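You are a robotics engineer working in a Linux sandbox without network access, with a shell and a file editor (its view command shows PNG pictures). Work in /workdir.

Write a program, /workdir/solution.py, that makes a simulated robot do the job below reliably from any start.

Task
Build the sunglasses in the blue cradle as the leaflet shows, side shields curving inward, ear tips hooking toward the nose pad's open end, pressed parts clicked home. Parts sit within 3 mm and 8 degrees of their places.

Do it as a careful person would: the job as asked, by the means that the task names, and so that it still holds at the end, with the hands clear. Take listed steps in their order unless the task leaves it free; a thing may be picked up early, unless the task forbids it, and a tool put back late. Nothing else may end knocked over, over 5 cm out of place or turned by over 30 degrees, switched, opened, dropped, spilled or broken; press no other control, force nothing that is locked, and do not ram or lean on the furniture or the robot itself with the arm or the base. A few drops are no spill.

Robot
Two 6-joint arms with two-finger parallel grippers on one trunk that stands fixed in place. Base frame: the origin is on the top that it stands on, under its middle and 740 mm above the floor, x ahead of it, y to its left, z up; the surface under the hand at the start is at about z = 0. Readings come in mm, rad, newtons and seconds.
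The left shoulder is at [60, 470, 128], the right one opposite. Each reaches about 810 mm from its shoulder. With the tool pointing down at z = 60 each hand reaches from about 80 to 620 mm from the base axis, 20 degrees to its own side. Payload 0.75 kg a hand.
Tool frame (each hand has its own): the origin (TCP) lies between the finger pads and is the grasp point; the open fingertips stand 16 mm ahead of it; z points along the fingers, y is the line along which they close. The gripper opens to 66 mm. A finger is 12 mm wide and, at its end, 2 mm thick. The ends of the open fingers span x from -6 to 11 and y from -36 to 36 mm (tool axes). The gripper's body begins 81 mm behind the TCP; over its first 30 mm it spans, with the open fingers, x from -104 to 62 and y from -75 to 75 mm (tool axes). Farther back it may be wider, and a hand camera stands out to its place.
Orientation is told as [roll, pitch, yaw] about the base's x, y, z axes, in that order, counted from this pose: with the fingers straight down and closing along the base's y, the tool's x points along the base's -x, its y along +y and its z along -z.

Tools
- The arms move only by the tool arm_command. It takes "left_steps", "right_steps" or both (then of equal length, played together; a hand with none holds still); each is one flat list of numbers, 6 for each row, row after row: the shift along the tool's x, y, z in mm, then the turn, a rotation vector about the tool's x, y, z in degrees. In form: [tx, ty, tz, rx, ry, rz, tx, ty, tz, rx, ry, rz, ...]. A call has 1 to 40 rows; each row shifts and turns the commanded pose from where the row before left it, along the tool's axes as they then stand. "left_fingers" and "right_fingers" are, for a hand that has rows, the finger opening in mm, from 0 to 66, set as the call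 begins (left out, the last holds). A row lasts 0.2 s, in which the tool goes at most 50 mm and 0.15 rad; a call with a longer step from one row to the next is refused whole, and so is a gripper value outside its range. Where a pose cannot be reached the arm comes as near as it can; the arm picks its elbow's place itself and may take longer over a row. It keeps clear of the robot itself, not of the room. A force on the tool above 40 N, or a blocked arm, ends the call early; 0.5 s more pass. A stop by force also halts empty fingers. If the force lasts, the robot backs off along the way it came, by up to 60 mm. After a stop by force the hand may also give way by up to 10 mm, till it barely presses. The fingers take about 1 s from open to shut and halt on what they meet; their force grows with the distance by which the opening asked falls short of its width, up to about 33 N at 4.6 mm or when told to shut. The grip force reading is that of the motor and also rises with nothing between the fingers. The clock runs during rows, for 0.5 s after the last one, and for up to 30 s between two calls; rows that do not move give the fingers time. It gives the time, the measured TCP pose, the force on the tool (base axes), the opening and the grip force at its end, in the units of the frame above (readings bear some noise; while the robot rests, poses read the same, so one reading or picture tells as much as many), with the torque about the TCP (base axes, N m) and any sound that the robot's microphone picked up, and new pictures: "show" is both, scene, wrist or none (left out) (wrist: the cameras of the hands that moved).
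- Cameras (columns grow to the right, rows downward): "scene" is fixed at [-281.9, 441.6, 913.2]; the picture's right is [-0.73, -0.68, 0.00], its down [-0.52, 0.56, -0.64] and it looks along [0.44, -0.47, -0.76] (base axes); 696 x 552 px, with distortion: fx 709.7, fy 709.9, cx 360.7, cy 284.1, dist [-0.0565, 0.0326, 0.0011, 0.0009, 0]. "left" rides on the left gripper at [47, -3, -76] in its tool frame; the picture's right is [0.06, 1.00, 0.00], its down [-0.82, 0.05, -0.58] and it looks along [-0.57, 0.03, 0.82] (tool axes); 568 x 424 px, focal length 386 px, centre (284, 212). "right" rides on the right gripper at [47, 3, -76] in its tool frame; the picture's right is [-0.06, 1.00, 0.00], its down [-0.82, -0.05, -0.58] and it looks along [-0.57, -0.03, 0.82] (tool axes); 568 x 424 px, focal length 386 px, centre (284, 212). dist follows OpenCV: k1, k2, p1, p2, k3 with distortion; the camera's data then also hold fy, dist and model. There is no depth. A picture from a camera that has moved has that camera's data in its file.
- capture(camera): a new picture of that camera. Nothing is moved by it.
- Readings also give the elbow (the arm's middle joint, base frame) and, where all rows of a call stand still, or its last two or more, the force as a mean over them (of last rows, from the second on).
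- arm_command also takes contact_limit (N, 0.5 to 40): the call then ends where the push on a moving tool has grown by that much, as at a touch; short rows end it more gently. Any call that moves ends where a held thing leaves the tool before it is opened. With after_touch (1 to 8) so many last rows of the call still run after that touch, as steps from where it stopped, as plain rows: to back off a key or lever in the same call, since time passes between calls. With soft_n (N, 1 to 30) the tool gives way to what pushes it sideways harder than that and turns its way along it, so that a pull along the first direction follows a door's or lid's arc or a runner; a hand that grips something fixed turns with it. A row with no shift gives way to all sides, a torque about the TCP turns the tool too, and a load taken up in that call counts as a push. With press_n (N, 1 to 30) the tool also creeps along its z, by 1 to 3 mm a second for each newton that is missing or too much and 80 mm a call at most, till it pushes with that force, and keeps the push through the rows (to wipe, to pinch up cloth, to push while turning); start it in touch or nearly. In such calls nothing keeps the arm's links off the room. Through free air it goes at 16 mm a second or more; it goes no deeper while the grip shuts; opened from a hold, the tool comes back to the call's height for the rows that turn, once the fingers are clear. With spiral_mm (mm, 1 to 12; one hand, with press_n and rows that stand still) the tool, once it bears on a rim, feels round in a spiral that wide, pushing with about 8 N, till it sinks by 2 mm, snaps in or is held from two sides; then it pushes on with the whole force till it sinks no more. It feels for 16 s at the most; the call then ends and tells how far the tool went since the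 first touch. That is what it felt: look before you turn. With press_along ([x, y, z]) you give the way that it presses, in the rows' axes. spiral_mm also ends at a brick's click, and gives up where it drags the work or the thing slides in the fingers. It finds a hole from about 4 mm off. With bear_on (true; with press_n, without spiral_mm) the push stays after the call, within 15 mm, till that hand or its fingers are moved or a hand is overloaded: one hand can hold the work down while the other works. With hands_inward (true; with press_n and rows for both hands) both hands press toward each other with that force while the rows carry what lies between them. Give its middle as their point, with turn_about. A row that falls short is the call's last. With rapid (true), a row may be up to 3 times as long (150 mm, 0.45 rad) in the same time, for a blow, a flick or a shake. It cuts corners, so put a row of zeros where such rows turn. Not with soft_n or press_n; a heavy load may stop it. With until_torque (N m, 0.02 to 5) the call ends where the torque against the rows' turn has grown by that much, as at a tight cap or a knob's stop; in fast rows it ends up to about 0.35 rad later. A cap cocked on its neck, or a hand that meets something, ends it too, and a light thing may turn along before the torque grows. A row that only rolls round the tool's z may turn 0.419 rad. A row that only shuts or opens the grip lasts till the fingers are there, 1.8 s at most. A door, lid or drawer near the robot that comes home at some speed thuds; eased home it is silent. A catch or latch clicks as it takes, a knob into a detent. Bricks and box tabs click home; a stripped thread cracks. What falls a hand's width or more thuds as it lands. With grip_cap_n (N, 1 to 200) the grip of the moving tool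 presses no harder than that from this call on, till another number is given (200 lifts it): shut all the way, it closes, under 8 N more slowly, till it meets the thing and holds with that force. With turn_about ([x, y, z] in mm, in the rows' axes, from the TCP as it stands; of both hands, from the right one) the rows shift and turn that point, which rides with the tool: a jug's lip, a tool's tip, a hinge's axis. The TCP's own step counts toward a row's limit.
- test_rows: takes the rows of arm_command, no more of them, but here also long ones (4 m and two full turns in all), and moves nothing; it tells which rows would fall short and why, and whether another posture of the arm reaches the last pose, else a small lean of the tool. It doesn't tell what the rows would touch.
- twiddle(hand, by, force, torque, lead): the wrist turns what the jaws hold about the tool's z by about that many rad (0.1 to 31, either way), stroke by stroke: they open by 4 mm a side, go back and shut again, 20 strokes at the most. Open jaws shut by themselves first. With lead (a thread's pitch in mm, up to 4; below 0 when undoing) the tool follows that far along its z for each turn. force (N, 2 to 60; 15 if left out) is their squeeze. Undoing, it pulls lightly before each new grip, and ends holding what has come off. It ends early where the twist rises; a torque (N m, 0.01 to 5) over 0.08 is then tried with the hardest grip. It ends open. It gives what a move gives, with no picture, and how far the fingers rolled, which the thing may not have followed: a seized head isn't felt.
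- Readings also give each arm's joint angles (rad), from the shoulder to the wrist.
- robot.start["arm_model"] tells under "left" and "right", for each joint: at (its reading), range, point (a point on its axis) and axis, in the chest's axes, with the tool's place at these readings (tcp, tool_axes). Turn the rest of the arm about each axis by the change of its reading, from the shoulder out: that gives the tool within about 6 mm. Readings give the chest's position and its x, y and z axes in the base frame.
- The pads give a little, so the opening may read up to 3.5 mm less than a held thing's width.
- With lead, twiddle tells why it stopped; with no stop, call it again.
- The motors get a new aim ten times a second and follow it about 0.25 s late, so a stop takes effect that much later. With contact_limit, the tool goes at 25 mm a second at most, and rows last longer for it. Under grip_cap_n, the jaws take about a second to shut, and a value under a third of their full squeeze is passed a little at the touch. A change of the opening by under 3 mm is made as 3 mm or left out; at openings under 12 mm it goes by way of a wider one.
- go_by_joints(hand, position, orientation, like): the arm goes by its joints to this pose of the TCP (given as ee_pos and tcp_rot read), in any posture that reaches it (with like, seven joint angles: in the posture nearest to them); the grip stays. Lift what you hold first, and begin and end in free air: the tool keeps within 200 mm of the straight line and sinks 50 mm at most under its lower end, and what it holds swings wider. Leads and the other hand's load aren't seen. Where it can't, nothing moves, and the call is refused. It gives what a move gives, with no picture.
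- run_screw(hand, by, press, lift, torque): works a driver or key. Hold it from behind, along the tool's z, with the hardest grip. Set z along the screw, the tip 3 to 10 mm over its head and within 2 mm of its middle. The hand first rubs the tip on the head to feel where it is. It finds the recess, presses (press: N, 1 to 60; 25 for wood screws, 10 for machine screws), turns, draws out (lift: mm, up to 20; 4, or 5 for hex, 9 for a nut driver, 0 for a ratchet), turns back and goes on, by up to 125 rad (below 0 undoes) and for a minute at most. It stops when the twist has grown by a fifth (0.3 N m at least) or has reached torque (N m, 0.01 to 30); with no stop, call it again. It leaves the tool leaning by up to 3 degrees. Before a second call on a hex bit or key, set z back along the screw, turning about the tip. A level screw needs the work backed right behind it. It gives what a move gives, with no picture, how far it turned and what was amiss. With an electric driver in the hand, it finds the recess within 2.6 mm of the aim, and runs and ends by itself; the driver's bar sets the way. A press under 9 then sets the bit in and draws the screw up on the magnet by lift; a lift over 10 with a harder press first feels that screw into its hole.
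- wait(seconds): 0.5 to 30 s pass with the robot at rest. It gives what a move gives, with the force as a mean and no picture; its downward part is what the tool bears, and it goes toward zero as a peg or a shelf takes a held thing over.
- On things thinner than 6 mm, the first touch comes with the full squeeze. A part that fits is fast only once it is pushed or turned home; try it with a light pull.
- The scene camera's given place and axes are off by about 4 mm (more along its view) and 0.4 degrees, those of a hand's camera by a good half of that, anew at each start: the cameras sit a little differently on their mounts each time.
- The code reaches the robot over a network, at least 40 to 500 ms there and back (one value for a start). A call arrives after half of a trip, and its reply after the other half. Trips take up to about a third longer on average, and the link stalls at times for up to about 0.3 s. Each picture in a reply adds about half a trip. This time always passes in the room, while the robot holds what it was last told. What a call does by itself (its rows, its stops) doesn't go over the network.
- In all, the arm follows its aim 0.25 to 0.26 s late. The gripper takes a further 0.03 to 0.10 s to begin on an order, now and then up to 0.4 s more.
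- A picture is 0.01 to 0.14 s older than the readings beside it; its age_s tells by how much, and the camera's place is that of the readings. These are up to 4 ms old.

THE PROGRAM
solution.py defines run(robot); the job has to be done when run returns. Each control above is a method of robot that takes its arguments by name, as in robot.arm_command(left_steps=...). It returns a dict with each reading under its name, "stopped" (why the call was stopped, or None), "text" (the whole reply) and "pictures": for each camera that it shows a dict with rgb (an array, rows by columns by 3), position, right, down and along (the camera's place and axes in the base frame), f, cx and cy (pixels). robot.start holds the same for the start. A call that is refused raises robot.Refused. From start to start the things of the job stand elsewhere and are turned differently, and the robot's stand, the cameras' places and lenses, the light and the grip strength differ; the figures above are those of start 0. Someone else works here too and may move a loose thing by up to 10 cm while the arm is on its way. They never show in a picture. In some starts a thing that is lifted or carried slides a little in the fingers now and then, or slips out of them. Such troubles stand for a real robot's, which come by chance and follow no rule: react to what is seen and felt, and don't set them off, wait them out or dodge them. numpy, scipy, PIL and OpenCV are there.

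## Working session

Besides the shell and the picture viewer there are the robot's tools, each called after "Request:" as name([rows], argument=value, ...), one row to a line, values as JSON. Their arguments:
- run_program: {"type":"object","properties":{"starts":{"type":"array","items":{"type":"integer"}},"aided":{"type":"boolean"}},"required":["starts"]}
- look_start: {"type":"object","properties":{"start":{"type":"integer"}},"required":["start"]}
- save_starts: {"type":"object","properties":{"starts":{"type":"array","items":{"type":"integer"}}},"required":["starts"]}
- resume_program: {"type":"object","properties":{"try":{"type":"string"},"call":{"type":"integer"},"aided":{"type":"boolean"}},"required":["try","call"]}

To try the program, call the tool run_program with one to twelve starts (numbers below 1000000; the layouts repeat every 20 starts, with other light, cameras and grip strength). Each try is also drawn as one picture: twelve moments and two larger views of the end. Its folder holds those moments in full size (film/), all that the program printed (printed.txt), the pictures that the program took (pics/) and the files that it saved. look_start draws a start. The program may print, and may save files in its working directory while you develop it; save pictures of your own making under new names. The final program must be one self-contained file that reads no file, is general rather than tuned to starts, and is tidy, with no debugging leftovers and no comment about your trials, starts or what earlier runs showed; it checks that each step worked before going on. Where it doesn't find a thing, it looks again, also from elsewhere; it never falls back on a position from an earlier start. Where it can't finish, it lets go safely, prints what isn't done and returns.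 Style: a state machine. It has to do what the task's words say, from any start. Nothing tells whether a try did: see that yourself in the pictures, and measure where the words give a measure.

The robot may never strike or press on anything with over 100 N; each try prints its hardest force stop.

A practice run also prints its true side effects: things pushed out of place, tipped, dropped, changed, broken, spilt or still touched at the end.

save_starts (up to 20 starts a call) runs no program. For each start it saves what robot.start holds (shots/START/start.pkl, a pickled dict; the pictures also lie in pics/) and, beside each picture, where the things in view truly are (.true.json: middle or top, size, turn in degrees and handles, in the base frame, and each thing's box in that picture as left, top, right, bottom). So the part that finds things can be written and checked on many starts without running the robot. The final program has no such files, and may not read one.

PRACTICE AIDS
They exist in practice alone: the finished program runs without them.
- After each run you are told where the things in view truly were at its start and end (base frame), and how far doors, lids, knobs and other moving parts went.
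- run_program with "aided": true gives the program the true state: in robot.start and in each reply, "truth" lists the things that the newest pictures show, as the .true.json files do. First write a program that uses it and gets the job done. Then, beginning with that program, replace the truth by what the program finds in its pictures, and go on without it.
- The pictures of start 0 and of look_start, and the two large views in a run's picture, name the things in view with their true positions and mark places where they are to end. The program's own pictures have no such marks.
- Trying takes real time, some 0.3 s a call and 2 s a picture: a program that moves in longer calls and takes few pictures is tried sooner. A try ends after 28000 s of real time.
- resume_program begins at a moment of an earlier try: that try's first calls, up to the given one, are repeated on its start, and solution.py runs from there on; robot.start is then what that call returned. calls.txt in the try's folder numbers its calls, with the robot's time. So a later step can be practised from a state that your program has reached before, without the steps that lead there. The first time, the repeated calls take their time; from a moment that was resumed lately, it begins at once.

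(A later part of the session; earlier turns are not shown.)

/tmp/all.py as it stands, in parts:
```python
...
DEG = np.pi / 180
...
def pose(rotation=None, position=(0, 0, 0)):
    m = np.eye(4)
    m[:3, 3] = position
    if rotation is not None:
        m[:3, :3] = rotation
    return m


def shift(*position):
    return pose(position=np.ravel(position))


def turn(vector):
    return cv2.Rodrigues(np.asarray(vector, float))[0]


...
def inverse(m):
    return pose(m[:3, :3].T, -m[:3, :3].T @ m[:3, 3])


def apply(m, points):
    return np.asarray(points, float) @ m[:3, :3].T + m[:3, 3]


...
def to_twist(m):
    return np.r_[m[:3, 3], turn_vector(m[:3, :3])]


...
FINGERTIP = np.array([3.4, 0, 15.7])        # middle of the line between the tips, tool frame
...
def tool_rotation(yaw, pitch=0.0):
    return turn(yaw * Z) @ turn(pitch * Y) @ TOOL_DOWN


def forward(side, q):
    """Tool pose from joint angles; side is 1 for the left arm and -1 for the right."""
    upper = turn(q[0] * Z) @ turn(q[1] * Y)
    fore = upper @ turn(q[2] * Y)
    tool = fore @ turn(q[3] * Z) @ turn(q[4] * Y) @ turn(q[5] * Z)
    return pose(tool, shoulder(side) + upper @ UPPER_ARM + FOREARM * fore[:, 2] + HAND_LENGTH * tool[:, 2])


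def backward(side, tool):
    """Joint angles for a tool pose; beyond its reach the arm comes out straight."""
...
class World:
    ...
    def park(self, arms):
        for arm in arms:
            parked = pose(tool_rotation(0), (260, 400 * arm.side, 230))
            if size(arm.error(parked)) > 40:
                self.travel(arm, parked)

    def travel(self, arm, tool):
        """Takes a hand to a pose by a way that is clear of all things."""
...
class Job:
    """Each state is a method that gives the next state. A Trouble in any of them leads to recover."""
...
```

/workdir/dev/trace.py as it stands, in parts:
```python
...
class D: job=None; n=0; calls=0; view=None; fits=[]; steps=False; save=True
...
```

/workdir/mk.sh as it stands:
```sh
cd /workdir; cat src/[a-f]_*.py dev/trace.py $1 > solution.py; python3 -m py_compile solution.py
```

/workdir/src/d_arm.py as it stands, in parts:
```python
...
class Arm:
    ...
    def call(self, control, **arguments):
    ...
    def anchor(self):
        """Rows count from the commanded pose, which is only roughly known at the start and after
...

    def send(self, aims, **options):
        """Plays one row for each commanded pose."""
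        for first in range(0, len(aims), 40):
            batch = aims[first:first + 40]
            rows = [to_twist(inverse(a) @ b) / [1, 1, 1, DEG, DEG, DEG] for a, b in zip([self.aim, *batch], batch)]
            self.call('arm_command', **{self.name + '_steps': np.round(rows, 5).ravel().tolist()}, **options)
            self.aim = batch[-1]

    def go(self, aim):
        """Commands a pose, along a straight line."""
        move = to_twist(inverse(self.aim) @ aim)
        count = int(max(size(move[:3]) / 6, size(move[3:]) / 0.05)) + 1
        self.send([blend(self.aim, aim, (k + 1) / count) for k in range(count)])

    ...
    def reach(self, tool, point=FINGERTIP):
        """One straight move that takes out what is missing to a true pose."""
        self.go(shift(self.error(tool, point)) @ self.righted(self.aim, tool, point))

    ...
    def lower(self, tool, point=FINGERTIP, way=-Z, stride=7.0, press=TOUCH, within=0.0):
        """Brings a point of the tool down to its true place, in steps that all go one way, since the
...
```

```bash
cd /workdir && cat src/c_fit.py && cat dev/trace.py && cat dev/x3.py dev/lib.py
```

```text
# ---------------------------------------------------------------- parts in pictures

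# Mean and spread of log(red / green), log(green / blue) and log brightness, by material.
TONES = dict(
    mat=((0, 0, -0.1), (0.05, 0.05, 0.33)), cradle=((-0.21, -0.21, -0.6), (0.07, 0.06, 0.33)),
    table=((0.27, 0.33, -0.45), (0.07, 0.08, 0.35)), black=((0, -0.03, -1.6), (0.08, 0.08, 0.4)),
    red=((0.85, 0.11, -0.7), (0.3, 0.1, 0.45)), blue=((-0.35, -0.5, -0.75), (0.17, 0.11, 0.45)),
    green=((-0.68, 0.53, -0.7), (0.18, 0.13, 0.45)), yellow=((0.19, 1.1, -0.7), (0.08, 0.28, 0.45)),
    orange=((0.56, 0.72, -0.6), (0.11, 0.18, 0.5)), brown=((0.22, 0.22, -1.15), (0.1, 0.13, 0.3)))

ALIKE = dict(black=('black', 'robot'), mat=('mat', 'white'), table=('table', 'wood', 'rim'))


def look_alike(materials, material):
    """Which of the materials may pass for the given one in a picture."""
    return np.isin(materials, [MATERIALS.index(name) for name in ALIKE.get(material, (material,))])


def grown(mask, pixels):
    return cv2.dilate(mask.astype(np.uint8), np.ones((2 * pixels + 1,) * 2)) > 0


@dataclass
class View:
    """A picture, its camera's pose, and the other things that may show in it."""
    picture: Picture
    camera: np.ndarray
    others: list

    def edges(self, shape, placed):
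        scene = seen_from(self.camera, [(shape, placed), *self.others])
        return self.picture.edges(scene, 0), scene[0][1]

    def behind(self, pixels):
        """The depth, the point and the material of the other things at these pixels."""
        rays = self.picture.rays(pixels)
        depth, _, material, _ = cast(seen_from(self.camera, self.others), rays)
        return depth, apply(self.camera, rays * depth[:, None]), material

    def misfits(self):
        """How badly each pixel fits each material. Light and wood vary, so the mat sets
        the white balance, and the table's tone is taken from the picture."""
        logs = np.log(cv2.GaussianBlur(self.picture.rgb.astype(np.float32), (0, 0), 0.8) + 6)
        brightness = logs.mean(2) - np.percentile(logs.mean(2), 72) - 0.25
        tone = np.dstack([-np.diff(logs, axis=2), np.maximum(brightness, -1.8)])
        v, u = np.mgrid[8:self.picture.height:16, 8:self.picture.width:16].reshape(2, -1)
        materials, tints = self.behind(np.c_[u, v])[2], {}
        for name in ('mat', 'table'):
            samples = tone[v, u][materials == MATERIALS.index(name)] - TONES[name][0]
            tints[name] = np.median(np.vstack([samples, np.zeros((8, 3))]), axis=0)
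        misfits = {}
        for name, (mean, spread) in TONES.items():
            away = (tone - np.float32(mean + tints.get(name, tints['mat'] * (1, 1, 0)))) / np.float32(spread)
            misfits[name] = 4 * np.log1p((away ** 2).sum(2) / 5) + np.log(np.prod(spread))
        return misfits

    def likeness(self, material, behind, window=np.s_[:, :]):
        """For each pixel, from -1 where it surely shows something else to 1 where it shows the material.
        Rivals other than the materials behind count as unlikely."""
        rivals = [self.misfits[name][window] + 5 * ~grown(look_alike(behind, name) | (behind < 0), 3)
                  for name in TONES.keys() - {material}]
        return np.tanh((np.min(rivals, axis=0) - self.misfits[material][window]) / 2).astype(np.float32)


class Evidence:
    """What the colours of a view say for and against a shape's silhouette, round about a pose."""

    def __init__(self, view, shape, placed, slack):
        picture, self.shape, self.view = view.picture, shape, inverse(view.camera)
        self.picture, points = picture, apply(self.view @ placed, shape.vertices)
        pixels, depth = picture.project(points), max(points[:, 2].mean(), 30)
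        limit, margin = (picture.width, picture.height), slack * picture.focal / depth
        self.corner = np.clip(pixels.min(0) - margin, 0, np.subtract(limit, 4)).astype(int)
        far = np.clip(pixels.max(0) + margin, self.corner + 4, limit).astype(int)
        self.step = 1 + int(np.prod(far - self.corner) > 150 ** 2)
        window = np.s_[self.corner[1]:far[1]:self.step, self.corner[0]:far[0]:self.step]
        v, u = np.mgrid[window]
        met, spots, materials = view.behind(np.c_[u.ravel(), v.ravel()])
        materials = materials.reshape(u.shape)
        nearer = (met < points[:, 2].max()) & (spots[:, 2] > bottom(shape, placed) + 3)
        self.weights = view.likeness(shape.material, materials, window)
        self.weights = (self.weights + cv2.dilate(self.weights, np.ones((3, 3)))) / 2
        self.weights[grown(nearer.reshape(u.shape), 1) & (self.weights < 0)] = 0
        self.weights[grown(look_alike(materials, shape.material), 1)] = 0
        outline = cv2.morphologyEx(self.covered(placed), cv2.MORPH_GRADIENT, np.ones((2, 2)))
        self.unit = 6 / max(outline.sum(), 60)

    def covered(self, placed):
        pixels = self.picture.project(apply(self.view @ placed, self.shape.vertices))
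        pixels = np.round((pixels - self.corner) / self.step * 8).astype(np.int32)
        mask = np.zeros(self.weights.shape, np.uint8)
        for solid in np.split(pixels, self.shape.starts[1:]):
            cv2.fillConvexPoly(mask, cv2.convexHull(solid), 1, shift=3)
        return mask

    def score(self, placed):
        return self.unit * float(np.vdot(self.weights, self.covered(placed)))

    def filled(self, placed):
        """The share of the silhouette that has the shape's colour, of what can be judged."""
        weights = self.weights[self.covered(placed) > 0]
        return np.maximum(weights, 0).sum() / max(np.abs(weights).sum(), 10)


def spread_about(spreads, axes=np.eye(4)):
    """The root of the covariance of a twist, from spreads along other axes (their pose in the part)."""
    carry = np.kron(np.eye(2), axes[:3, :3])
    carry[:3, 3:] = np.cross(axes[:3, 3], axes[:3, :3].T).T
    return carry * np.asarray(spreads)


def search(evidence, guess, spread, rounds=14, count=40):
    """The pose near a guess whose silhouettes the colours bear out best, by an evolving sample."""
    def merit(u):
        return sum(e.score(guess @ from_twist(spread @ u)) for e in evidence) - 0.5 * u @ u

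    random = np.random.default_rng(0)
    mean, covariance, best = np.zeros(6), np.eye(6), (merit(np.zeros(6)), np.zeros(6))
    ranks = np.log(count // 4 + 0.5) - np.log(np.arange(count // 4) + 1)
    ranks /= ranks.sum()
    for _ in range(rounds):
        samples = mean + random.standard_normal((count, 6)) @ np.linalg.cholesky(covariance).T
        merits = np.array([merit(u) for u in samples])
        order = np.argsort(-merits)[:len(ranks)]
        if merits[order[0]] > best[0]:
            best = merits[order[0]], samples[order[0]]
        steps = samples[order] - mean
        mean, covariance = mean + ranks @ steps, 0.45 * covariance + 0.55 * (steps.T * ranks) @ steps
    return best[0], guess @ from_twist(spread @ best[1])


def refine(shape, guess, spread, views, start=None, radii=(4, 3, 2, 2, 2)):
    """Fits a shape's edges to the views, held near a guess by its spread."""
    placed, information = guess if start is None else start, np.linalg.inv(spread @ spread.T)
    for radius in radii:
        matrix, vector = information.copy(), -information @ to_twist(inverse(guess) @ placed)
        for view in views:
            edges, seen = view.edges(shape, placed)
            if len(edges.points) > 3:
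                more = view.picture.equations(edges, seen, radius)
                matrix, vector = matrix + more[0], vector + more[1]
        placed = placed @ from_twist(np.linalg.solve(matrix, vector))
    return placed


def agreement(shape, placed, views, within=1.0, inner=False):
    """The share of a shape's outline, or of its inner edges, that the views show in its place."""
    agreed = []
    for view in views:
        edges, seen = view.edges(shape, placed)
        agreed += list(view.picture.agreement(edges.where(edges.outline != inner), seen, within))
    return sum(agreed) / max(len(agreed), 15)


def best_of(scored, count):
    return sorted(scored, key=lambda entry: -entry[0])[:count]


def recognise(shape, middle, floors, views):
    """Fits a shape that lies somehow near a point, at one of some heights. Gives the pose that explains
    the views best, or None where it explains them badly, and its lead over the best other way to lie."""
    evidence = [Evidence(view, shape, shift(middle - shape.middle), shape.radius + 6) for view in views]
    spread = spread_about([4, 4, 3, 0.25, 0.25, 0.25], shift(shape.middle))
    starts = []
    for face, floor in itertools.product(shape.resting_faces, floors):
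        poses = [lying(shape, face, yaw, middle, floor) for yaw in np.arange(0, 360, 30) * DEG]
        starts += best_of([search(evidence, placed, spread * 0.6, 4, 16) for placed in poses], 2)
    starts = best_of([search(evidence, placed, spread, 10, 32) for _, placed in best_of(starts, 12)], 4)
    flips = [turned_about(shape.middle, np.pi * axis) for axis in (0 * X, X, Y, Z)]
    starts += [search(evidence, starts[0][1] @ flip, spread * 0.5, 6, 24) for flip in flips]
    fits = [refine(shape, start, spread, views) for _, start in starts]
    merits = [sum(e.score(placed) for e in evidence) / len(views) / 10 + agreement(shape, placed, views)
              + 0.5 * agreement(shape, placed, views, inner=True) for placed in fits]
    best = fits[np.argmax(merits)]
    rivals = [merit for merit, placed in zip(merits, fits) if apart(shape, best, placed) > 3]
    shown = borne_out(agreement(shape, best, views, 1.5), np.median([e.filled(best) for e in evidence]))
    return best if shown else None, max(merits) - max(rivals, default=0)


def apart(shape, here, there):
    """How far a shape at one pose stands out from itself at another."""
    return np.linalg.norm(apply(here, shape.points)[:, None] - apply(there, shape.points), axis=2).min(1).max()


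def borne_out(outline, filled):
    """Whether these shares of a shape's outline and of its colour show that it is there."""
    return outline > 0.6 or (outline > 0.2 and filled > 0.75)


def track(shape, guess, spread, view):
    """Fits a shape to one view, near a guess; gives None where the view does not show it there."""
    evidence = Evidence(view, shape, guess, 14)
    fits = [refine(shape, guess, spread, [view], search([evidence], guess, spread)[1]),
            refine(shape, guess, spread, [view], radii=(8, 6, 4, 3, 2, 2))]
    merits = [(agreement(shape, placed, [view], 1.5), evidence.filled(placed)) for placed in fits]
    best = int(np.argmax([outline + 2 * filled for outline, filled in merits]))
    return fits[best] if borne_out(*merits[best]) else None


def blobs(view, shape):
    """Patches of a shape's colour that the other things in a view do not explain, as (merit, middle)."""
    picture = view.picture
    v, u = np.mgrid[2:picture.height:4, 2:picture.width:4]
    depth, spots, materials = (cv2.resize(a.reshape(*u.shape, -1).astype(np.float32), (picture.width, picture.height),
                                          interpolation=cv2.INTER_NEAREST)
                               for a in view.behind(np.c_[u.ravel(), v.ravel()]))
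    likeness = view.likeness(shape.material, materials)
    hidden = grown((materials < 0) | (spots[..., 2] > 40) | look_alike(materials, shape.material)
                   | look_alike(materials, 'robot'), 6)
    mask = cv2.morphologyEx(((likeness > 0.2) & ~hidden).astype(np.uint8), cv2.MORPH_OPEN, np.ones((2, 2)))
    count, labels = cv2.connectedComponents(grown(mask, 2).astype(np.uint8))
    sides = np.sort(np.ptp(shape.vertices, axis=0))
    found = []
    for patch in ((labels == k) & (mask > 0) for k in range(1, count)):
        pixels = np.argwhere(patch)[:, ::-1]
        scale = np.median(depth[patch]) / picture.focal
        share = len(pixels) * scale ** 2 / (0.5 * sides[1] * sides[2])
        if 0.15 < share < 2.5 and np.ptp(pixels, axis=0).max() * scale < 2.6 * shape.radius:
            ray = view.camera[:3, :3] @ picture.rays([pixels.mean(0)])[0]
            height = np.median(spots[patch][:, 2]) + sides[0] / 2
            whole = picture.contains(pixels, 2).all() and not (grown(patch, 2) & hidden).any()
            found.append((likeness[patch].mean() * min(share, 1) * (1 if whole else 0.5),
                          view.camera[:3, 3] + ray * (height - view.camera[2, 3]) / ray[2]))
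    return found


def sightings(shape, views):
    """The points at which views show a shape's colour unexplained, the best attested first."""
    found = [(merit, point, view) for view in views for merit, point in blobs(view, shape)]
    points = []
    while found:
        first = best_of(found, 1)[0][1]
        group = [entry for entry in found if size(entry[1] - first) < shape.radius]
        found = [entry for entry in found if size(entry[1] - first) >= shape.radius]
        matrix, vector = 0.02 * np.eye(3), 0.02 * first
        for merit, point, view in group:
            ray = unit(point - view.camera[:3, 3])
            across = merit * (np.eye(3) - np.outer(ray, ray))
            matrix, vector = matrix + across, vector + across @ point
        points.append((sum(merit for merit, _, _ in group), np.linalg.solve(matrix, vector)))
    return [point for _, point in best_of(points, len(points))]


# ---------------------------------------------------------------- board and leaflet from above

CELL = 4.0


def ground(middle, cells, height):
    """The points of a level square grid."""
    grid = (np.arange(2 * cells + 1) - cells) * CELL
    return np.stack([*np.meshgrid(grid + middle[0], grid + middle[1]), np.full((len(grid),) * 2, height)], axis=-1)


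def from_above(picture, camera, plane, hiding):
    """A picture laid on a grid of points: its colours, and 1 where nothing hides the grid."""
    points = apply(inverse(camera), plane.reshape(-1, 3))
    pixels = np.where(points[:, 2:] > 50, picture.project(points), -9).reshape(len(plane), -1, 2).astype(np.float32)
    free = ~grown(picture.silhouette(seen_from(camera, hiding)), 8)
    return (cv2.remap(cv2.GaussianBlur(picture.rgb, (0, 0), 1.5), pixels, None, cv2.INTER_LINEAR),
            cv2.remap(free.astype(np.float32), pixels, None, cv2.INTER_NEAREST))


def best_match(seen, model, plane, yaws):
    """Slides and turns a square model over a map of the table; gives the best score and its pose."""
    half, matches = len(model) // 2, []
    for yaw in yaws:
        template = cv2.warpAffine(model, cv2.getRotationMatrix2D((half, half), -float(yaw), 1), model.shape[:2])
        _, score, _, (column, row) = cv2.minMaxLoc(cv2.matchTemplate(seen, template, cv2.TM_CCORR))
        matches.append((score, pose(turn(yaw * DEG * Z), (*plane[row + half, column + half, :2], 0))))
    return best_of(matches, 1)[0]


def guess_board(picture, camera):
    """The likeliest pose of the board in a picture taken from above."""
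    def features(rgb, weight):
        logs = np.log(rgb.astype(np.float32) + 10)
        both = np.dstack([logs[..., 1], 2 * (logs[..., 2] - logs[..., 0])]) * weight[..., None]
        mean = cv2.GaussianBlur(both, (0, 0), 6) / (cv2.GaussianBlur(weight, (0, 0), 6)[..., None] + 1e-3)
        return np.clip(both - mean * weight[..., None], -0.4, 0.4)

    plane, patch = ground(camera[:3, 3], 140, 14.0), ground((0, 0), 70, 14.0)
    seen = from_above(picture, camera, plane, fingers_at(camera @ inverse(MOUNTS[picture.side]), picture.gap))
    above = pose(TOOL_DOWN, (0, 0, 3000))
    material = cast(seen_from(above, [(shape, IDENTITY) for shape in (BOARD, FRAME, TABLE)]),
                    apply(inverse(above), patch.reshape(-1, 3)) / 2986)[2]
    model = PALETTE[np.where(material < 0, MATERIALS.index('table'), material)].reshape(patch.shape)
    return best_match(features(*seen), features(model, np.ones(patch.shape[:2], np.float32)), plane,
                      range(0, 360, 5))[1]


def find_leaflet(views):
    """The pose of the leaflet, from the line where its pale page meets the wood; None if no view shows it."""
    plane, pale, count = ground((450, 0), 170, 0.0), 0, 0
    for view in views:
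        hiding = [(shape, placed) for shape, placed in view.others if shape not in (TABLE, LEAFLET)]
        rgb, valid = from_above(view.picture, view.camera, plane, hiding)
        logs = np.log(rgb.astype(np.float32) + 10)
        valid *= rgb.min(2) < 245
        pale, count = pale + valid * np.tanh((0.28 - logs[..., 0] + logs[..., 2]) / 0.1), count + valid
    x, y, _ = np.moveaxis(ground((0, 0), 62, 0.0), 2, 0)
    page = (x > 0) & (x < 20) & (np.abs(y) < 210)
    model = 2.0 * page - ((np.abs(x) < 20) & (np.abs(y) < 240))
    seen = pale / np.maximum(count, 1)
    score, foot = best_match((seen + (count > 0)).astype(np.float32), model.astype(np.float32), plane, range(-60, 61, 2))
    return foot @ shift(96, 0, 0) if score > 0.3 * page.sum() else None


# ================= development wrapper (not part of the final program)
import builtins,re,time,pickle,traceback
_log=open('log.txt','w',buffering=1); np.set_printoptions(precision=2,suppress=True,linewidth=250)
def log(*a): builtins.print(re.sub(r'\[ ','[',re.sub(' +',' ',' '.join(map(str,a)))),file=_log)
def print(*a): builtins.print(*a); log('!!',*a)
class D: job=None; n=0; calls=0; view=None; fits=[]; steps=False; save=True
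def tw(m): return to_twist(m)*[1,1,1,57.3,57.3,57.3]
def wrap(owner,name,before=None,after=None):
    f=getattr(owner,name) if owner else globals()[name]
    @functools.wraps(f)
    def g(*a,**k):
        if before: before(*a,**k)
        r=f(*a,**k)
        if after: after(r,*a,**k)
        return r
    setattr(owner,name,g) if owner else globals().__setitem__(name,g)
def draw(pic,scene,name,ks):
    im=cv2.resize(np.ascontiguousarray(pic.rgb),None,fx=2,fy=2,interpolation=cv2.INTER_CUBIC)
    for k in ks:
        e=pic.edges(scene,k)
        for p,o in zip(pic.project(apply(scene[k][1],e.points)),e.outline):
            cv2.circle(im,tuple(int(v) for v in ((p+.5)*2-.5)*16),12,(255,0,255) if o else (0,255,0),-1,cv2.LINE_AA,4)
    cv2.imwrite(name+'.jpg',im[::-1,::-1,::-1],[1,88])
def now(): return max(a.reply['time_s'] for a in D.job.world.arms)
def _state(name):
    def b(self): D.job=self; log(f'== {name} [{self.part.name}] t={now():.0f} call={D.calls} cpu={time.process_time():.0f}')
    return b
for _n in 'survey find choose pick lift carry insert set_down check press recover finish'.split(): wrap(Job,_n,_state(_n))
def _call(r,a,control,**k):
    extra=[l for l in a.reply['text'].split('\n') if not l.startswith(('left','right','chest','time_s','picture'))]
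    if extra and not k.get('show'): log('   reply',extra)
def _count(a,control,**k): D.calls+=1
wrap(Arm,'call',_count,_call)
def _pic(p,a): D.n+=1; p.n=D.n; D.truth=a.reply.get('truth')
wrap(Arm,'picture',None,_pic)
def _fb(r,c,p,st,h,search): p.tries=getattr(p,'tries',[])+[(search,round(float(r[0]),2),r[1])]
wrap(Calibration,'fit_board',None,_fb)
def _take(p,w,_):
    log(f' pic {p.n} {"L" if p.side>0 else "R"}',p.shows_board,p.tries,'board',w.board()[:2,3],'%.1f'%tw(w.board())[5],'frame',tw(inverse(w.board())@w.frame())[[0,1,5]])
    if not p.shows_board or D.job.surveys and len(D.job.overview)<8:
        v=w.view(p); draw(p,seen_from(v.camera,[(BOARD,w.board()),(FRAME,w.frame())]+v.others),f'o{p.n:03d}_board',[0,1])
wrap(World,'take_in',None,_take)
def _track(r,shape,guess,spread,view):
    w=D.job.world; p=view.picture; P=guess if r is None else r; p.k=getattr(p,'k',0)+1
    m=apply(P,shape.middle)-apply(guess,shape.middle)
    log(f'   track {shape.material}','NONE' if r is None else '','moved',m,turn_vector(P[:3,:3]@guess[:3,:3].T)*57.3,'at',apply(inverse(w.frame())@P,(0,0,0)),'out %.2f/%.2f filled %.2f'%(agreement(shape,P,[view]),agreement(shape,P,[view],1.5),Evidence(view,shape,guess,14).filled(P)))
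    draw(p,seen_from(view.camera,[(shape,P)]+view.others),f'o{p.n:03d}_{p.k}{shape.material}',[0,2])
    if D.save: pickle.dump(dict(rgb=p.rgb,f=p.focal,c=p.centre,side=p.side,gap=p.gap,camera=view.camera,guess=guess,spread=spread,result=r,shape=key(shape),others=[(key(s),m) for s,m in view.others]),open(f't{p.n:03d}_{p.k}.pkl','wb'))
def key(s):
    for n in 'BOARD FRAME TABLE LEAFLET STANDS GRIPPER LINK'.split():
        if s is globals()[n]: return n
    for k in (-1,1):
        if s is FINGERS[k]: return k
    return s.material
wrap(None,'track',None,_track)
def _rec(r,shape,middle,floors,views):
    P,lead=r; w=D.job.world
    log('   recognise',shape.material,floors,len(views),'lead %.2f'%lead,None if P is None else (apply(P,shape.middle),'tilt %.0f yaw %.0f'%(angle(P[:3,2],Z)/DEG,np.arctan2(P[1,0],P[0,0])/DEG)))
    if P is not None:
        for v in views: draw(v.picture,seen_from(v.camera,[(shape,P)]+v.others),f'o{v.picture.n:03d}_rec',[0])
wrap(None,'recognise',None,_rec)
wrap(None,'sightings',None,lambda r,s,v:log('   sightings',s.material,[p.round() for p in r[:5]]))
wrap(None,'find_leaflet',None,lambda r,v:log('   leaflet',None if r is None else tw(r)))
def _plan(pl,w,part,placed,picks):
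    if pl is None: return log('   plan NONE')
    g=pl.grasp; a=(part.placed@g.hand); b=pl.target@g.hand
    log(f'   plan {pl.arm.name} pinch {g.pinch.axis} {g.pinch.width} tilt {angle(a[:3,2],-Z)/DEG:.0f}>{angle(b[:3,2],-Z)/DEG:.0f} cost {pl.cost:.1f}','REST' if pl.symmetry is None else '')
wrap(World,'plan',None,_plan)
_lower=Arm.lower
def lower(a,tool,point=FINGERTIP,**k):
    c,go,rows=D.calls,Arm.go,[]
    def traced(self,aim): go(self,aim); rows.append('%.1f,%.1f,%.1f/%.0f'%(*self.error(tool,point),self.force[2]))
    Arm.go=traced
    try: r=_lower(a,tool,point,**k)
    finally: Arm.go=go
    log(f'   lower left {r:.1f} err',a.error(tool,point)[:2],'rot',turn_vector(tool[:3,:3]@a.tool()[:3,:3].T)*57.3,'n',D.calls-c,'F',a.force,'gap',a.gap)
    if k.get('stride',7)<=2 or r>1: log('      steps',' '.join(rows))
    return r
Arm.lower=lower
_rise=Arm.rise
def rise(a,height,careful=12.0):
    top,go,rows=shift(0,0,height)@a.tool(),Arm.go,[]
    def traced(self,aim): go(self,aim); rows.append(self.error(top))
    Arm.go=traced
    try: _rise(a,height,careful)
    finally: Arm.go=go
    log(f'   rise {height:.0f} n {len(rows)} worst',np.abs(np.array(rows))[:,:2].max(0),'gap',a.gap)
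Arm.rise=rise
wrap(Arm,'grip',None,lambda r,a,o,s=200:log(f'   grip {o} -> {a.gap}'))
wrap(World,'travel',None,lambda r,w,a,t:log(f'   travel {a.name} to',t[:3,3].round(),'err',a.error(t).round(1)))
wrap(Arm,'anchor',lambda a:log('   anchor lag',tw(inverse(a.reading)@a.aim)),lambda r,a:log('   anchored',not a.adrift,tw(inverse(a.reading)@a.aim)))
_run=run
def run(robot):
    try: _run(robot)
    except Exception: log(traceback.format_exc()); raise
    log('end t',now(),'calls',D.calls,'pics',D.n,'cpu %.0f'%time.process_time())
def run(robot):
    Jb=Job(robot); D.job=Jb; W=Jb.world; out=[]; rng=np.random.default_rng(0)
    for a in W.arms[::-1]: W.park([a])
    prof=dict(ret1=[-1,0],ret3=[-1.5,-1,-.5,0],slow=[-1,-.8,-.6,-.45,-.3,-.2,-.1,0],deg=[1,-.85,.7,-.55,.4,-.3,.2,-.1,0],deg2=[1,1,-.7,-.7,.45,.45,-.25,-.25,0])
    A=np.array([.007,0,0,0,.014,0])
    for a in W.arms[::-1]:
        T=pose(tool_rotation(-a.side*1.5),(199,30*a.side,130))@shift(-FINGERTIP)
        W.travel(a,shift(0,0,45)@T); a.reach(shift(0,0,35)@T); a.lower(T); q0=backward(a.side,a.aim)
        for name,p in prof.items():
            for k in range(14):
                q=q0+A*rng.uniform(-.35,.35,6)
                a.send([forward(a.side,q+A*s) for s in p]); out.append((a.side,name,q,backward(a.side,a.reading),apply(a.reading,FINGERTIP),apply(a.aim,FINGERTIP)))
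        for rep in range(4):
            a.go(shift(0,0,30)@a.aim); a.lower(T); q=backward(a.side,a.aim)
            for k in range(12):
                out.append((a.side,f'plunge{rep}',q,backward(a.side,a.reading),apply(a.reading,FINGERTIP),apply(a.aim,FINGERTIP)))
                q=q+np.array([0,.002,0,0,0,0]); a.send([forward(a.side,q)])
        W.park([a])
    pickle.dump(out,open('rec.pkl','wb'))
import glob,pickle,sys,time,types
_src=''.join(open(f).read() for f in sorted(glob.glob('/workdir/src/[a-f]_*.py')))
exec(compile(_src,'/tmp/all.py','exec'),globals()); open('/tmp/all.py','w').write(_src)
np.set_printoptions(precision=2,suppress=True,linewidth=200)
def load(s):
    out,truth=pickle.load(open(f'/workdir/data/d{s}.pkl','rb')); pics=[]
    for d in out:
        p=Picture(dict(rgb=d['rgb'],f=d['f'],cx=d['c'][0]+.5,cy=d['c'][1]+.5),d['side'],d['reading'],d['gap'])
        p.tool,p.camera,p.board,p.frame,p.tag,p.at=d['tool'],d['camera'],d['board'],d['frame'],d['tag'],d.get('at'); pics.append(p)
    return pics,truth
def overlay(pic,scene,ks=None,z=2):
    im=cv2.resize(np.ascontiguousarray(pic.rgb),None,fx=z,fy=z,interpolation=cv2.INTER_CUBIC)
    for k in (ks if ks is not None else range(len(scene))):
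        e=pic.edges(scene,k)
        for p,o in zip(pic.project(apply(scene[k][1],e.points)),e.outline):
            cv2.circle(im,tuple(int(v) for v in ((p+.5)*z-.5)*16),12,(255,0,255) if o else (0,255,0),-1,cv2.LINE_AA,4)
    return im
def tile(ims,cols,name):
    h=max(i.shape[0] for i in ims); w=max(i.shape[1] for i in ims); rows=-(-len(ims)//cols)
    W=np.zeros((h*rows,w*cols,3),np.uint8)
    for k,i in enumerate(ims): W[h*(k//cols):h*(k//cols)+i.shape[0],w*(k%cols):w*(k%cols)+i.shape[1]]=i
    cv2.imwrite(name,W[...,::-1],[1,90])
def label(im,t):
    im=np.ascontiguousarray(im); cv2.putText(im,str(t),(3,12),0,.42,(255,255,0),1,cv2.LINE_AA); return im
def stored(B):
    sc=[]
    for sd,(c1,c2) in ((1,('blue','yellow')),(-1,('red','green'))):
        sc+=[(lens_shape(),B@shift(-75,130*sd,21)),(temple_shape(c1),B@shift(35,135*sd,9)),(tip_shape(c2),B@shift(35,205*sd,15))]
    return sc
def replay(pics):
    cal=Calibration()
    pics.sort(key=lambda p:p.at is not None)
    for k,p in enumerate(pics):
        if p.tag=='s0':
            cal.see_fingers(p)
            if k==0: cal.place_board(guess_board(p,cal.tool(p.side,p.reading)@cal.mount(p.side)))
        cal.see_board(p,stored(IDENTITY),[]); p.board,p.frame=cal.board(),cal.frame(); p.mount=cal.mount(p.side)
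    return cal
def view_of(p,extra=()):
    B=p.board
    return View(p,p.camera,[(BOARD,IDENTITY),(FRAME,inverse(B)@p.frame),(TABLE,inverse(B)),(STANDS,inverse(B)),*fingers_at(p.camera@inverse(p.mount),p.gap),*stored(IDENTITY),*extra])
```

```bash
cd /workdir && cut -c1-420 runs/024_start0/log.txt | sed -n 1,170p
```

```text
== survey [left lens] t=0 call=0 cpu=0
 grip 66 -> 65.9
 anchor lag [2.98 0.44 -2.01 -0.32 0.16 0.09]
 anchored True [2.89 0.23 -2.2 -0.32 -0.07 -0.24]
 travel right to [179. -90. 260.] err [-0.7 1.2 1.5]
 pic 1 R True [(0, 0.97, 719)] board [187.75 -25.96] 0.5 frame [-0.04 0.2 0.04]
 travel right to [179. -270. 260.] err [0.4 -0.3 4.5]
 pic 2 R True [(0, 1.0, 259)] board [188.03 -24.94] 1.1 frame [-0.04 0.19 0.04]
 grip 66 -> 65.9
 anchor lag [3.02 -2.46 -3.86 0.8 0.82 0.41]
 anchored True [2.99 -0.42 -5.05 1.09 -0.1 0.3 ]
 travel left to [179. 90. 260.] err [0.7 0.3 7.3]
 pic 3 L True [(0, 0.19, 455), (24, 0.89, 412)] board [193.55 -26.73] 0.4 frame [0. 0.05 0.02]
 travel left to [179. 270. 260.] err [0.8 -0.3 3.5]
 pic 4 L True [(0, 0.97, 88)] board [194.71 -28.35] 0.3 frame [0.03 0.04 0.02]
 grip 66 -> 65.9
 travel right to [217. -100. 251.] err [-0.3 0.1 9.8]
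 pic 5 R True [(0, 0.93, 433)] board [195. -28.03] 0.3 frame [0.04 0.13 0.04]
 travel right to [98. -60. 155.] err [-0.4 1. 4.1]
 pic 6 R True [(0, 0.89, 583)] board [194.39 -27.71] 0.2 frame [0.08 0.13 0.04]
 travel right to [260. -400. 230.] err [3.3 -0.6 2. ]
 grip 66 -> 65.9
 travel left to [217. 100. 251.] err [0.2 -0.4 8.9]
 pic 7 L True [(0, 0.76, 309)] board [194.44 -27.92] 0.2 frame [0.09 0.08 0.01]
 travel left to [98. 60. 155.] err [2.6 -2.3 6.4]
 pic 8 L True [(0, 0.8, 439)] board [192.85 -27.51] 0.4 frame [0.12 -0.06 -0.01]
 travel left to [260. 400. 230.] err [-2.5 -1.9 0.9]
 leaflet [511.9 -64.04 0. 0. 0. 12. ]
== find [left lens] t=43 call=20 cpu=2
 sightings orange [array([264., 197., 17.]), array([282., 204., 5.])]
 grip 66 -> 65.9
 travel left to [204. 190. 144.] err [2.3 -4.4 5.8]
 pic 9 L True [(0, 0.89, 161)] board [192.88 -27.92] 0.4 frame [0.12 -0.05 -0.01]
 travel left to [261. 282. 129.] err [3. 0.5 3.7]
 pic 10 L True [(0, 0.89, 347)] board [193.39 -28.85] 0.3 frame [0.11 -0.03 0. ]
 sightings orange [array([264., 196., 17.])]
 recognise orange [0, 9] 2 lead 0.15 (array([262.54, 194.94, 14.21]), 'tilt 3 yaw -1')
 sightings black [array([261., 65., 20.]), array([130., 39., 16.]), array([229., -151., 18.]), array([101., 105., 34.])]
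 grip 66 -> 65.9
 travel left to [202. 69. 147.] err [2.1 -3.1 9. ]
 pic 11 L True [(0, 0.8, 379)] board [193.57 -28.93] 0.3 frame [0.18 -0.01 0. ]
 travel left to [274. 149. 132.] err [1.2 -1. 4.3]
 pic 12 L True [(0, 0.9, 604)] board [193.74 -29.18] 0.3 frame [0.13 -0. -0.01]
 sightings black [array([260., 67., 20.]), array([205., 56., 18.])]
 recognise black [9] 2 lead 0.64 (array([259.09, 64.77, 19.94]), 'tilt 0 yaw 137')
 sightings black [array([131., 39., 16.]), array([229., -151., 18.]), array([102., 105., 34.])]
 grip 66 -> 65.9
 travel left to [167. 115. 128.] err [1.6 -0.1 4.5]
 pic 13 L True [(0, 0.86, 571)] board [192.97 -28.65] 0.4 frame [0.12 -0.02 -0.01]
 travel left to [214. 23. 128.] err [1.5 -3.8 9.5]
 pic 14 L True [(0, 0.9, 556)] board [193.24 -28.65] 0.3 frame [0.1 -0.03 -0.01]
 sightings black [array([128., 34., 13.]), array([-99., 75., 9.]), array([-79., 254., 9.]), array([223., 120., 21.])]
 recognise black [9] 2 lead 0.71 (array([129.47, 36.34, 19.95]), 'tilt 1 yaw 140')
== choose [left lens] t=84 call=32 cpu=12
 travel left to [260. 400. 230.] err [0.5 -0.8 2. ]
 plan left pinch [1. 0. 0.] 42 tilt 0>0 cost 3.5 
== pick [left lens] t=95 call=33 cpu=12
 grip 58 -> 58.1
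 travel left to [118. 98. 79.] err [0.9 -5.3 6.4]
 lower left 0.4 err [0.19 0.24] rot [0.4 -0.15 0.11] n 5 F [0.5 -1.2 3.8] gap 58.1
 pic 15 L True [(0, 0.71, 409), (24, 0.87, 403)] board [192.49 -28.26] 0.4 frame [0.1 -0.03 -0.01]
 track brown moved [-0.17 -0. -0.43] [2.17 -0.34 0.45] at [-75.28 130.09 20.41] out 1.00/1.00 filled 0.90
 lower left -0.0 err [0.28 0.5 ] rot [-0.06 -0.21 -0.15] n 5 F [-0.7 6.1 1.6] gap 58.1
 pic 16 L True [(0, 0.9, 285)] board [192.38 -28.22] 0.4 frame [0.11 -0.03 -0.01]
 track brown moved [0.07 0.37 0.09] [-0.52 0.09 0.77] at [-75.21 130.44 20.48] out 1.00/1.00 filled 0.93
 lower left 0.3 err [0.41 0.42] rot [0.02 0.14 0.18] n 6 F [0.4 -3.5 5.5] gap 58.1
 grip 0 -> 40.6
== lift [left lens] t=124 call=55 cpu=13
 pic 17 L True [(0, 0.92, 141)] board [192.25 -28.17] 0.4 frame [0.12 -0.01 -0.01]
 track brown moved [0.05 -0.42 0.17] [0.14 0.42 -0.07] at [-74.66 130.19 20.53] out 1.00/1.00 filled 0.94
 rise 30 n 7 worst [0.86 1.36] gap 40.6
 pic 18 L True [(0, 0.88, 297)] board [192.57 -28.27] 0.4 frame [0.2 -0.23 -0. ]
 track brown moved [0.02 -0.06 -0.16] [-0.6 0.08 0.09] at [-74.63 128.39 52. ] out 0.97/0.99 filled 0.99
== carry [left lens] t=134 call=64 cpu=14
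 travel left to [192. 2. 91.] err [-0.3 -5.2 11. ]
== insert [left lens] t=137 call=66 cpu=14
 lower left -3.1 err [-0.28 -2.02] rot [0.03 0.04 0.23] n 8 F [-2.4 9.8 0.7] gap 40.6
 pic 19 L True [(0, 0.88, 382)] board [192.51 -28.5 ] 0.4 frame [0.11 -0.08 -0.03]
 track brown moved [0. -0.01 -0.08] [-0.22 -0.05 0.26] at [1.11 35.56 39.17] out 0.94/0.94 filled 0.99
 lower left -0.0 err [0.91 0.7 ] rot [-0.15 0.39 0.06] n 5 F [1.4 -4.9 5.6] gap 40.6
 pic 20 L True [(0, 0.86, 348)] board [192.55 -28.61] 0.4 frame [0.04 -0.02 -0.02]
 track brown moved [-0. 0.05 0.11] [0.15 0.07 -0.39] at [-0.83 33.59 29.67] out 0.90/0.92 filled 0.99
 lower left -0.7 err [-0.97 -0.72] rot [-0.49 0.17 0.79] n 4 F [-0.5 2.7 2.9] gap 40.6
 steps 0.8,0.5,-3.3/5 0.3,-0.5,-0.9/4 -0.6,-0.1,-0.7/5 -1.0,-0.7,0.7/3
 lower left 0.1 err [-0.78 -0.44] rot [-0.55 0.17 0.79] n 1 F [-0.8 3.3 5.5] gap 40.6
 steps -0.8,-0.4,-0.1/6
 lower left 0.1 err [-0.78 -0.44] rot [-0.55 0.17 0.79] n 0 F [-0.8 3.3 5.5] gap 40.6
 grip 48 -> 47.6
 rise 30 n 7 worst [1.97 1.64] gap 47.6
== check [left lens] t=167 call=94 cpu=14
 pic 21 L True [(0, 0.86, 454)] board [192.68 -28.46] 0.4 frame [0.4 0.36 0.41]
 track brown moved [0.02 -0.23 -0.25] [1.07 -0.11 -0.49] at [0.02 33.81 20.75] out 1.00/1.00 filled 0.97
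== press [left lens] t=168 call=95 cpu=15
 grip 0 -> 0.0
 travel left to [193. 3. 83.] err [-0. -4.4 13.1]
 lower left -0.1 err [0.03 0.29] rot [0.25 0.23 0.04] n 13 F [-0.5 4.4 2.9] gap 0.0
 pic 22 L True [(0, 0.79, 155)] board [192.67 -28.65] 0.4 frame [0.27 0.47 0.48]
 lower left 0.4 err [0.29 -0.83] rot [0.34 0.23 0.1 ] n 4 F [1.1 -3.7 4. ] gap 0.0
 reply ['heard: snap']
 lower left 4.3 err [-0.14 0.28] rot [0.22 0.06 0.11] n 11 F [-1.6 3.3 6.6] gap 0.0
 steps 0.3,-0.4,-8.5/4 0.3,-0.5,-6.6/3 0.3,0.0,-5.6/7 -0.3,0.6,-5.6/9 -0.2,0.7,-5.5/8 -0.1,0.5,-5.5/9 -0.1,0.5,-5.4/10 -0.1,0.4,-5.3/15 -0.1,0.4,-5.2/16 0.1,0.4,-4.1/20 -0.1,0.3,-4.3/7
 rise 30 n 7 worst [0.99 1.1 ] gap 0.0
== check [left lens] t=211 call=134 cpu=15
== choose [left lens] t=211 call=134 cpu=15
 travel left to [260. 400. 230.] err [1.4 -1.1 4. ]
 plan right pinch [1. 0. 0.] 42 tilt 0>0 cost 3.1 
== pick [right lens] t=216 call=135 cpu=15
 grip 58 -> 58.1
 travel right to [119. -156. 79.] err [-2.4 4. 3.7]
 lower left -0.3 err [0.88 -0.56] rot [0.2 -0.1 -0.21] n 4 F [-1.1 1.6 4.7] gap 58.1
 pic 23 R True [(0, 0.95, 371)] board [192.73 -27.33] 0.4 frame [0.47 0.04 0.29]
 track brown moved [-0.21 -0.19 -0.22] [-1.48 -0.11 -0.1 ] at [-76.33 -129.9 20.54] out 1.00/1.00 filled 0.98
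 lower left 0.3 err [0.16 1.53] rot [0.18 0.04 0.03] n 3 F [-2.5 -7. 3. ] gap 58.1
 pic 24 R True [(0, 0.95, 300)] board [192.58 -27.37] 0.4 frame [0.53 -0.06 0.28]
 track brown moved [0.03 -0.25 0.1 ] [0.17 0.02 0.29] at [-76.35 -130.05 20.63] out 1.00/1.00 filled 0.99
 lower left -0.1 err [-0.21 -0.56] rot [-0.04 0.13 -0.03] n 6 F [-1.1 1.1 4.5] gap 58.1
 grip 0 -> 40.6
== lift [right lens] t=242 call=154 cpu=16
 pic 25 R True [(0, 0.93, 131)] board [192.51 -27.17] 0.4 frame [0.54 -0.13 0.27]
 track brown moved [0.07 0.37 0.25] [0.18 0.25 -0.07] at [-76.19 -130.12 20.69] out 0.91/0.93 filled 0.99
 rise 30 n 6 worst [0.3 2.12] gap 40.6
 pic 26 R True [(0, 0.91, 257)] board [192.35 -27.51] 0.4 frame [0.58 -0.32 0.23]
 track brown moved [0.01 -0. 0.02] [-0.05 0.02 0.08] at [-76.05 -129.11 52.11] out 0.91/0.91 filled 1.00
== carry [right lens] t=251 call=162 cpu=17
 travel right to [193. -59. 91.] err [0.9 4.9 8.3]
== insert [right lens] t=254 call=164 cpu=17
 lower left -1.0 err [0.28 1.01] rot [0.16 -0.02 0.45] n 7 F [1.4 3.8 2.6] gap 40.6
 pic 27 R True [(0, 0.89, 335)] board [192.58 -27.26] 0.4 frame [0.37 -0.43 0.29]
 track brown moved [-0.02 -0.04 0.17] [-0.27 -0.14 -0.13] at [-0. -35.17 40.15] out 0.94/0.94 filled 1.00
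 lower left -0.5 err [-0.19 1.02] rot [-0.06 0.43 0.21] n 4 F [0.1 -1.5 4.5] gap 40.6
 pic 28 R True [(0, 0.92, 310)] board [192.59 -27.31] 0.4 frame [0.31 -0.43 0.29]
 track brown moved [-0.02 -0.06 0.21] [-0.21 -0.27 -0.18] at [0.15 -34.94 29.42] out 0.97/0.97 filled 1.00
 lower left 0.2 err [0.37 1.26] rot [0.3 0.44 0.34] n 2 F [-1.9 -9.1 1.8] gap 40.6
 steps 0.3,1.1,-1.6/3 0.4,1.3,-0.2/2
 lower left 0.7 err [-0.77 -2.66] rot [-0.22 0.56 0.25] n 13 F [-1. -5.3 6. ] gap 40.6
 steps 0.3,1.1,-0.9/3 -0.1,-0.1,-0.9/4 -0.3,-0.5,-0.9/4 -0.3,-1.1,-0.9/6 -0.4,-1.6,-0.8/6 -0.4,-1.8,-0.6/6 -0.4,-2.0,-0.6/8 -0.5,-2.2,-0.5/11 -0.7,-2.5,-0.6/13 -0.7,-2.6,-0.6/11 -0.7,-2.6,-0.6/12 -0.7,-2.7,-0.6/13 -0.8,-2.7,-0.7/6
 lower left 0.6 err [-0.62 -2.55] rot [-0.56 0.57 0.4 ] n 7 F [-0.8 0.4 6.2] gap 40.6
 grip 48 -> 47.2
 rise 30 n 7 worst [2.8 1.4] gap 47.6
== check [right lens] t=299 call=207 cpu=18
 pic 29 R True [(0, 0.92, 406)] board [192.48 -26.97] 0.4 frame [-0.51 -0.56 -0.01]
 track brown moved [1.59 2.13 0.28] [1.85 -2.67 -0.15] at [1.7 -31.82 21.28] out 1.00/1.00 filled 1.00
== press [right lens] t=300 call=208 cpu=18
 grip 0 -> 0.0
 travel right to [192. -58. 83.] err [0.9 3.6 12.2]
 lower left 0.0 err [-0.06 0.19] rot [-0.31 0.19 0.31] n 7 F [0.1 -0.4 4.5] gap 0.0
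 pic 30 R True [(0, 0.92, 144)] board [192.72 -26.92] 0.4 frame [-0.58 -0.55 -0.05]
 lower left -0.3 err [0.91 0.58] rot [-0.13 0.1 -0.36] n 3 F [-2. -6.3 0.9] gap 0.0
 lower left 6.2 err [-0.39 -0.04] rot [0.12 0.1 0.16] n 16 F [-1.5 -3.9 9.8] gap 0.0
 steps 0.3,0.9,-8.4/4 -0.2,1.0,-6.5/5 -0.3,0.6,-6.3/8 -0.3,0.2,-6.4/10 -0.3,0.1,-6.3/14 -0.4,0.1,-6.2/13 -0.4,0.1,-6.2/17 -0.4,0.1,-6.1/18 -0.2,-0.0,-5.5/21 -0.3,-0.0,-5.5/24 -0.3,-0.0,-5.4/26 -0.2,-0.0,-5.4/29 -0.3,-0.0,-5.5/26 -0.1,-0.0,-5.5/30 -0.1,-0.1,-5.5/29 -0.4,-0.0,-6.2/10
 rise 30 n 7 worst [0.28 1.07] gap 0.0
 grip 66 -> 65.5
== check [right lens] t=345 call=246 cpu=19
 pic 31 R True [(0, 0.91, 458)] board [192.69 -26.77] 0.4 frame [-0.06 0.18 -0.01]
 track brown moved [1.7 2.41 0.22] [1.89 -2.95 0.42] at [1.82 -31.54 21.23] out 0.90/0.94 filled 1.00
 grip 66 -> 65.5
 travel right to [134. -74. 150.] err [0.5 4. 9.9]
 pic 32 R True [(0, 0.86, 507)] board [193.01 -26.88] 0.4 frame [0. 0.39 0.03]
 travel right to [217. -143. 135.] err [2.5 2.1 7.4]
 pic 33 R True [(0, 0.9, 735)] board [192.85 -26.77] 0.4 frame [-0.01 0.42 0.03]
 sightings brown [array([194., -58., 23.]), array([228., 101., 13.]), array([234., -151., 16.])]
 recognise brown [18] 2 lead 4.96 (array([194.67, -58.06, 23.93]), 'tilt 177 yaw 130')
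!! right lens: it is not in its place
== recover [right lens] t=358 call=251 cpu=20
== choose [right lens] t=358 call=251 cpu=20
 travel right to [260. -400. 230.] err [1.6 -0.2 2. ]
 plan NONE
!! right lens: there is no way to grip it
== recover [right lens] t=364 call=252 cpu=27
== choose [right lens] t=364 call=252 cpu=27
```

```bash
cd /workdir && python3 - <<'E'
import re
p='src/d_arm.py'; s=open(p).read()
old=s[s.index('    def send(self'):s.index('    def go(self')]
new='''    def send(self, aims, **options):
        """Plays one row for each commanded pose. What rounding takes from a row is added to the next."""
        for first in range(0, len(aims), 40):
            rows, aim = [], self.aim
            for wanted in aims[first:first + 40]:
                move = to_twist(inverse(aim) @ wanted)
                shifted, turned = move[:3].round(1), (move[3:] / DEG).round(2)
                rows += [*shifted.tolist(), *turned.tolist()]
                aim = aim @ pose(turn(turned * DEG), shifted)
            self.call('arm_command', **{self.name + '_steps': rows}, **options)
            self.aim = aim

'''
open(p,'w').write(s.replace(old,new))
E
cat > dev/x3.py <<'E'
def run(robot):
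    Jb=Job(robot); D.job=Jb; W=Jb.world; out=[]; rng=np.random.default_rng(0)
    for a in W.arms[::-1]: W.park([a])
    prof=dict(ret1=[-1,0],ret3=[-1.5,-1,-.5,0],slow=[-1,-.8,-.6,-.45,-.3,-.2,-.1,0],deg=[1,-.85,.7,-.55,.4,-.3,.2,-.1,0])
    A=np.array([.007,0,0,0,.014,0])
    for a in W.arms[::-1]:
        T=pose(tool_rotation(-a.side*1.5),(199,30*a.side,130))@shift(-FINGERTIP)
        W.travel(a,shift(0,0,45)@T); a.reach(shift(0,0,35)@T); a.lower(T); q0=backward(a.side,a.aim)
        for name,p in prof.items():
            for k in range(12):
                q=q0+A*rng.uniform(-.35,.35,6)
                a.send([forward(a.side,q+A*s) for s in p]); out.append((a.side,name,q,backward(a.side,a.reading),apply(a.reading,FINGERTIP),apply(a.aim,FINGERTIP)))
        for rep in range(3):
            a.go(shift(0,0,30)@a.aim); a.lower(T); aim=a.aim
            for k in range(16):
                out.append((a.side,f'plunge{rep}',backward(a.side,a.aim),backward(a.side,a.reading),apply(a.reading,FINGERTIP),apply(a.aim,FINGERTIP)))
                aim=shift(0,0,-[.7,1.5,3][rep])@aim; a.send([aim])
            a.go(shift(0,0,40)@a.aim)
        a.anchor()
        W.park([a])
    pickle.dump(out,open('rec.pkl','wb'))
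E
sh mk.sh dev/x3.py
```

```text
(no output)
```

Request:
run_program(starts=[22], aided=true)

```text
start 22: the program ran to its end; ended at 377 s after 300 calls; force stops 0; side effects: none; picture: runs/029_start22/film.png
truly, at the start (base frame, mm): black side shield middle [90.0, 270.0, 20.0], turned -45.0 degrees; black side shield middle [301.0, -198.0, 7.0], turned -34.0 degrees; brown lens middle [120.0, 200.0, 23.0], turned -90.0 degrees; red temple arm middle [230.0, -63.0, 59.0], turned -90.0 degrees; yellow ear tip middle [222.0, 275.0, 39.0], turned -90.0 degrees; brown lens middle [120.0, -60.0, 23.0], turned -90.0 degrees; blue temple arm middle [230.0, 207.0, 59.0], turned -90.0 degrees; green ear tip middle [222.0, -135.0, 39.0], turned -90.0 degrees; orange nose pad middle [127.0, -159.0, 14.0], turned 20.0 degrees; sunglasses leaflet middle [421.0, 122.0, 133.0], turned -91.0 degrees; white frame front middle [195.0, 70.0, 24.0], turned -90.0 degrees; sunglasses board middle [175.0, 70.0, 17.0], turned -90.0 degrees
truly, at the end (base frame, mm): black side shield middle [90.0, 270.0, 20.0], turned -45.0 degrees; black side shield middle [301.0, -198.0, 7.0], turned -34.0 degrees; brown lens middle [120.0, 200.0, 23.0], turned -90.0 degrees; red temple arm middle [230.0, -63.0, 59.0], turned -90.0 degrees; yellow ear tip middle [222.0, 275.0, 39.0], turned -90.0 degrees; brown lens middle [120.0, -60.0, 23.0], turned -90.0 degrees; blue temple arm middle [230.0, 207.0, 59.0], turned -90.0 degrees; green ear tip middle [222.0, -135.0, 39.0], turned -90.0 degrees; orange nose pad middle [127.0, -159.0, 14.0], turned 20.0 degrees; sunglasses leaflet middle [421.0, 122.0, 133.0], turned -91.0 degrees; white frame front middle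 [195.0, 70.0, 24.0], turned -90.0 degrees; sunglasses board middle [175.0, 70.0, 17.0], turned -90.0 degrees
```

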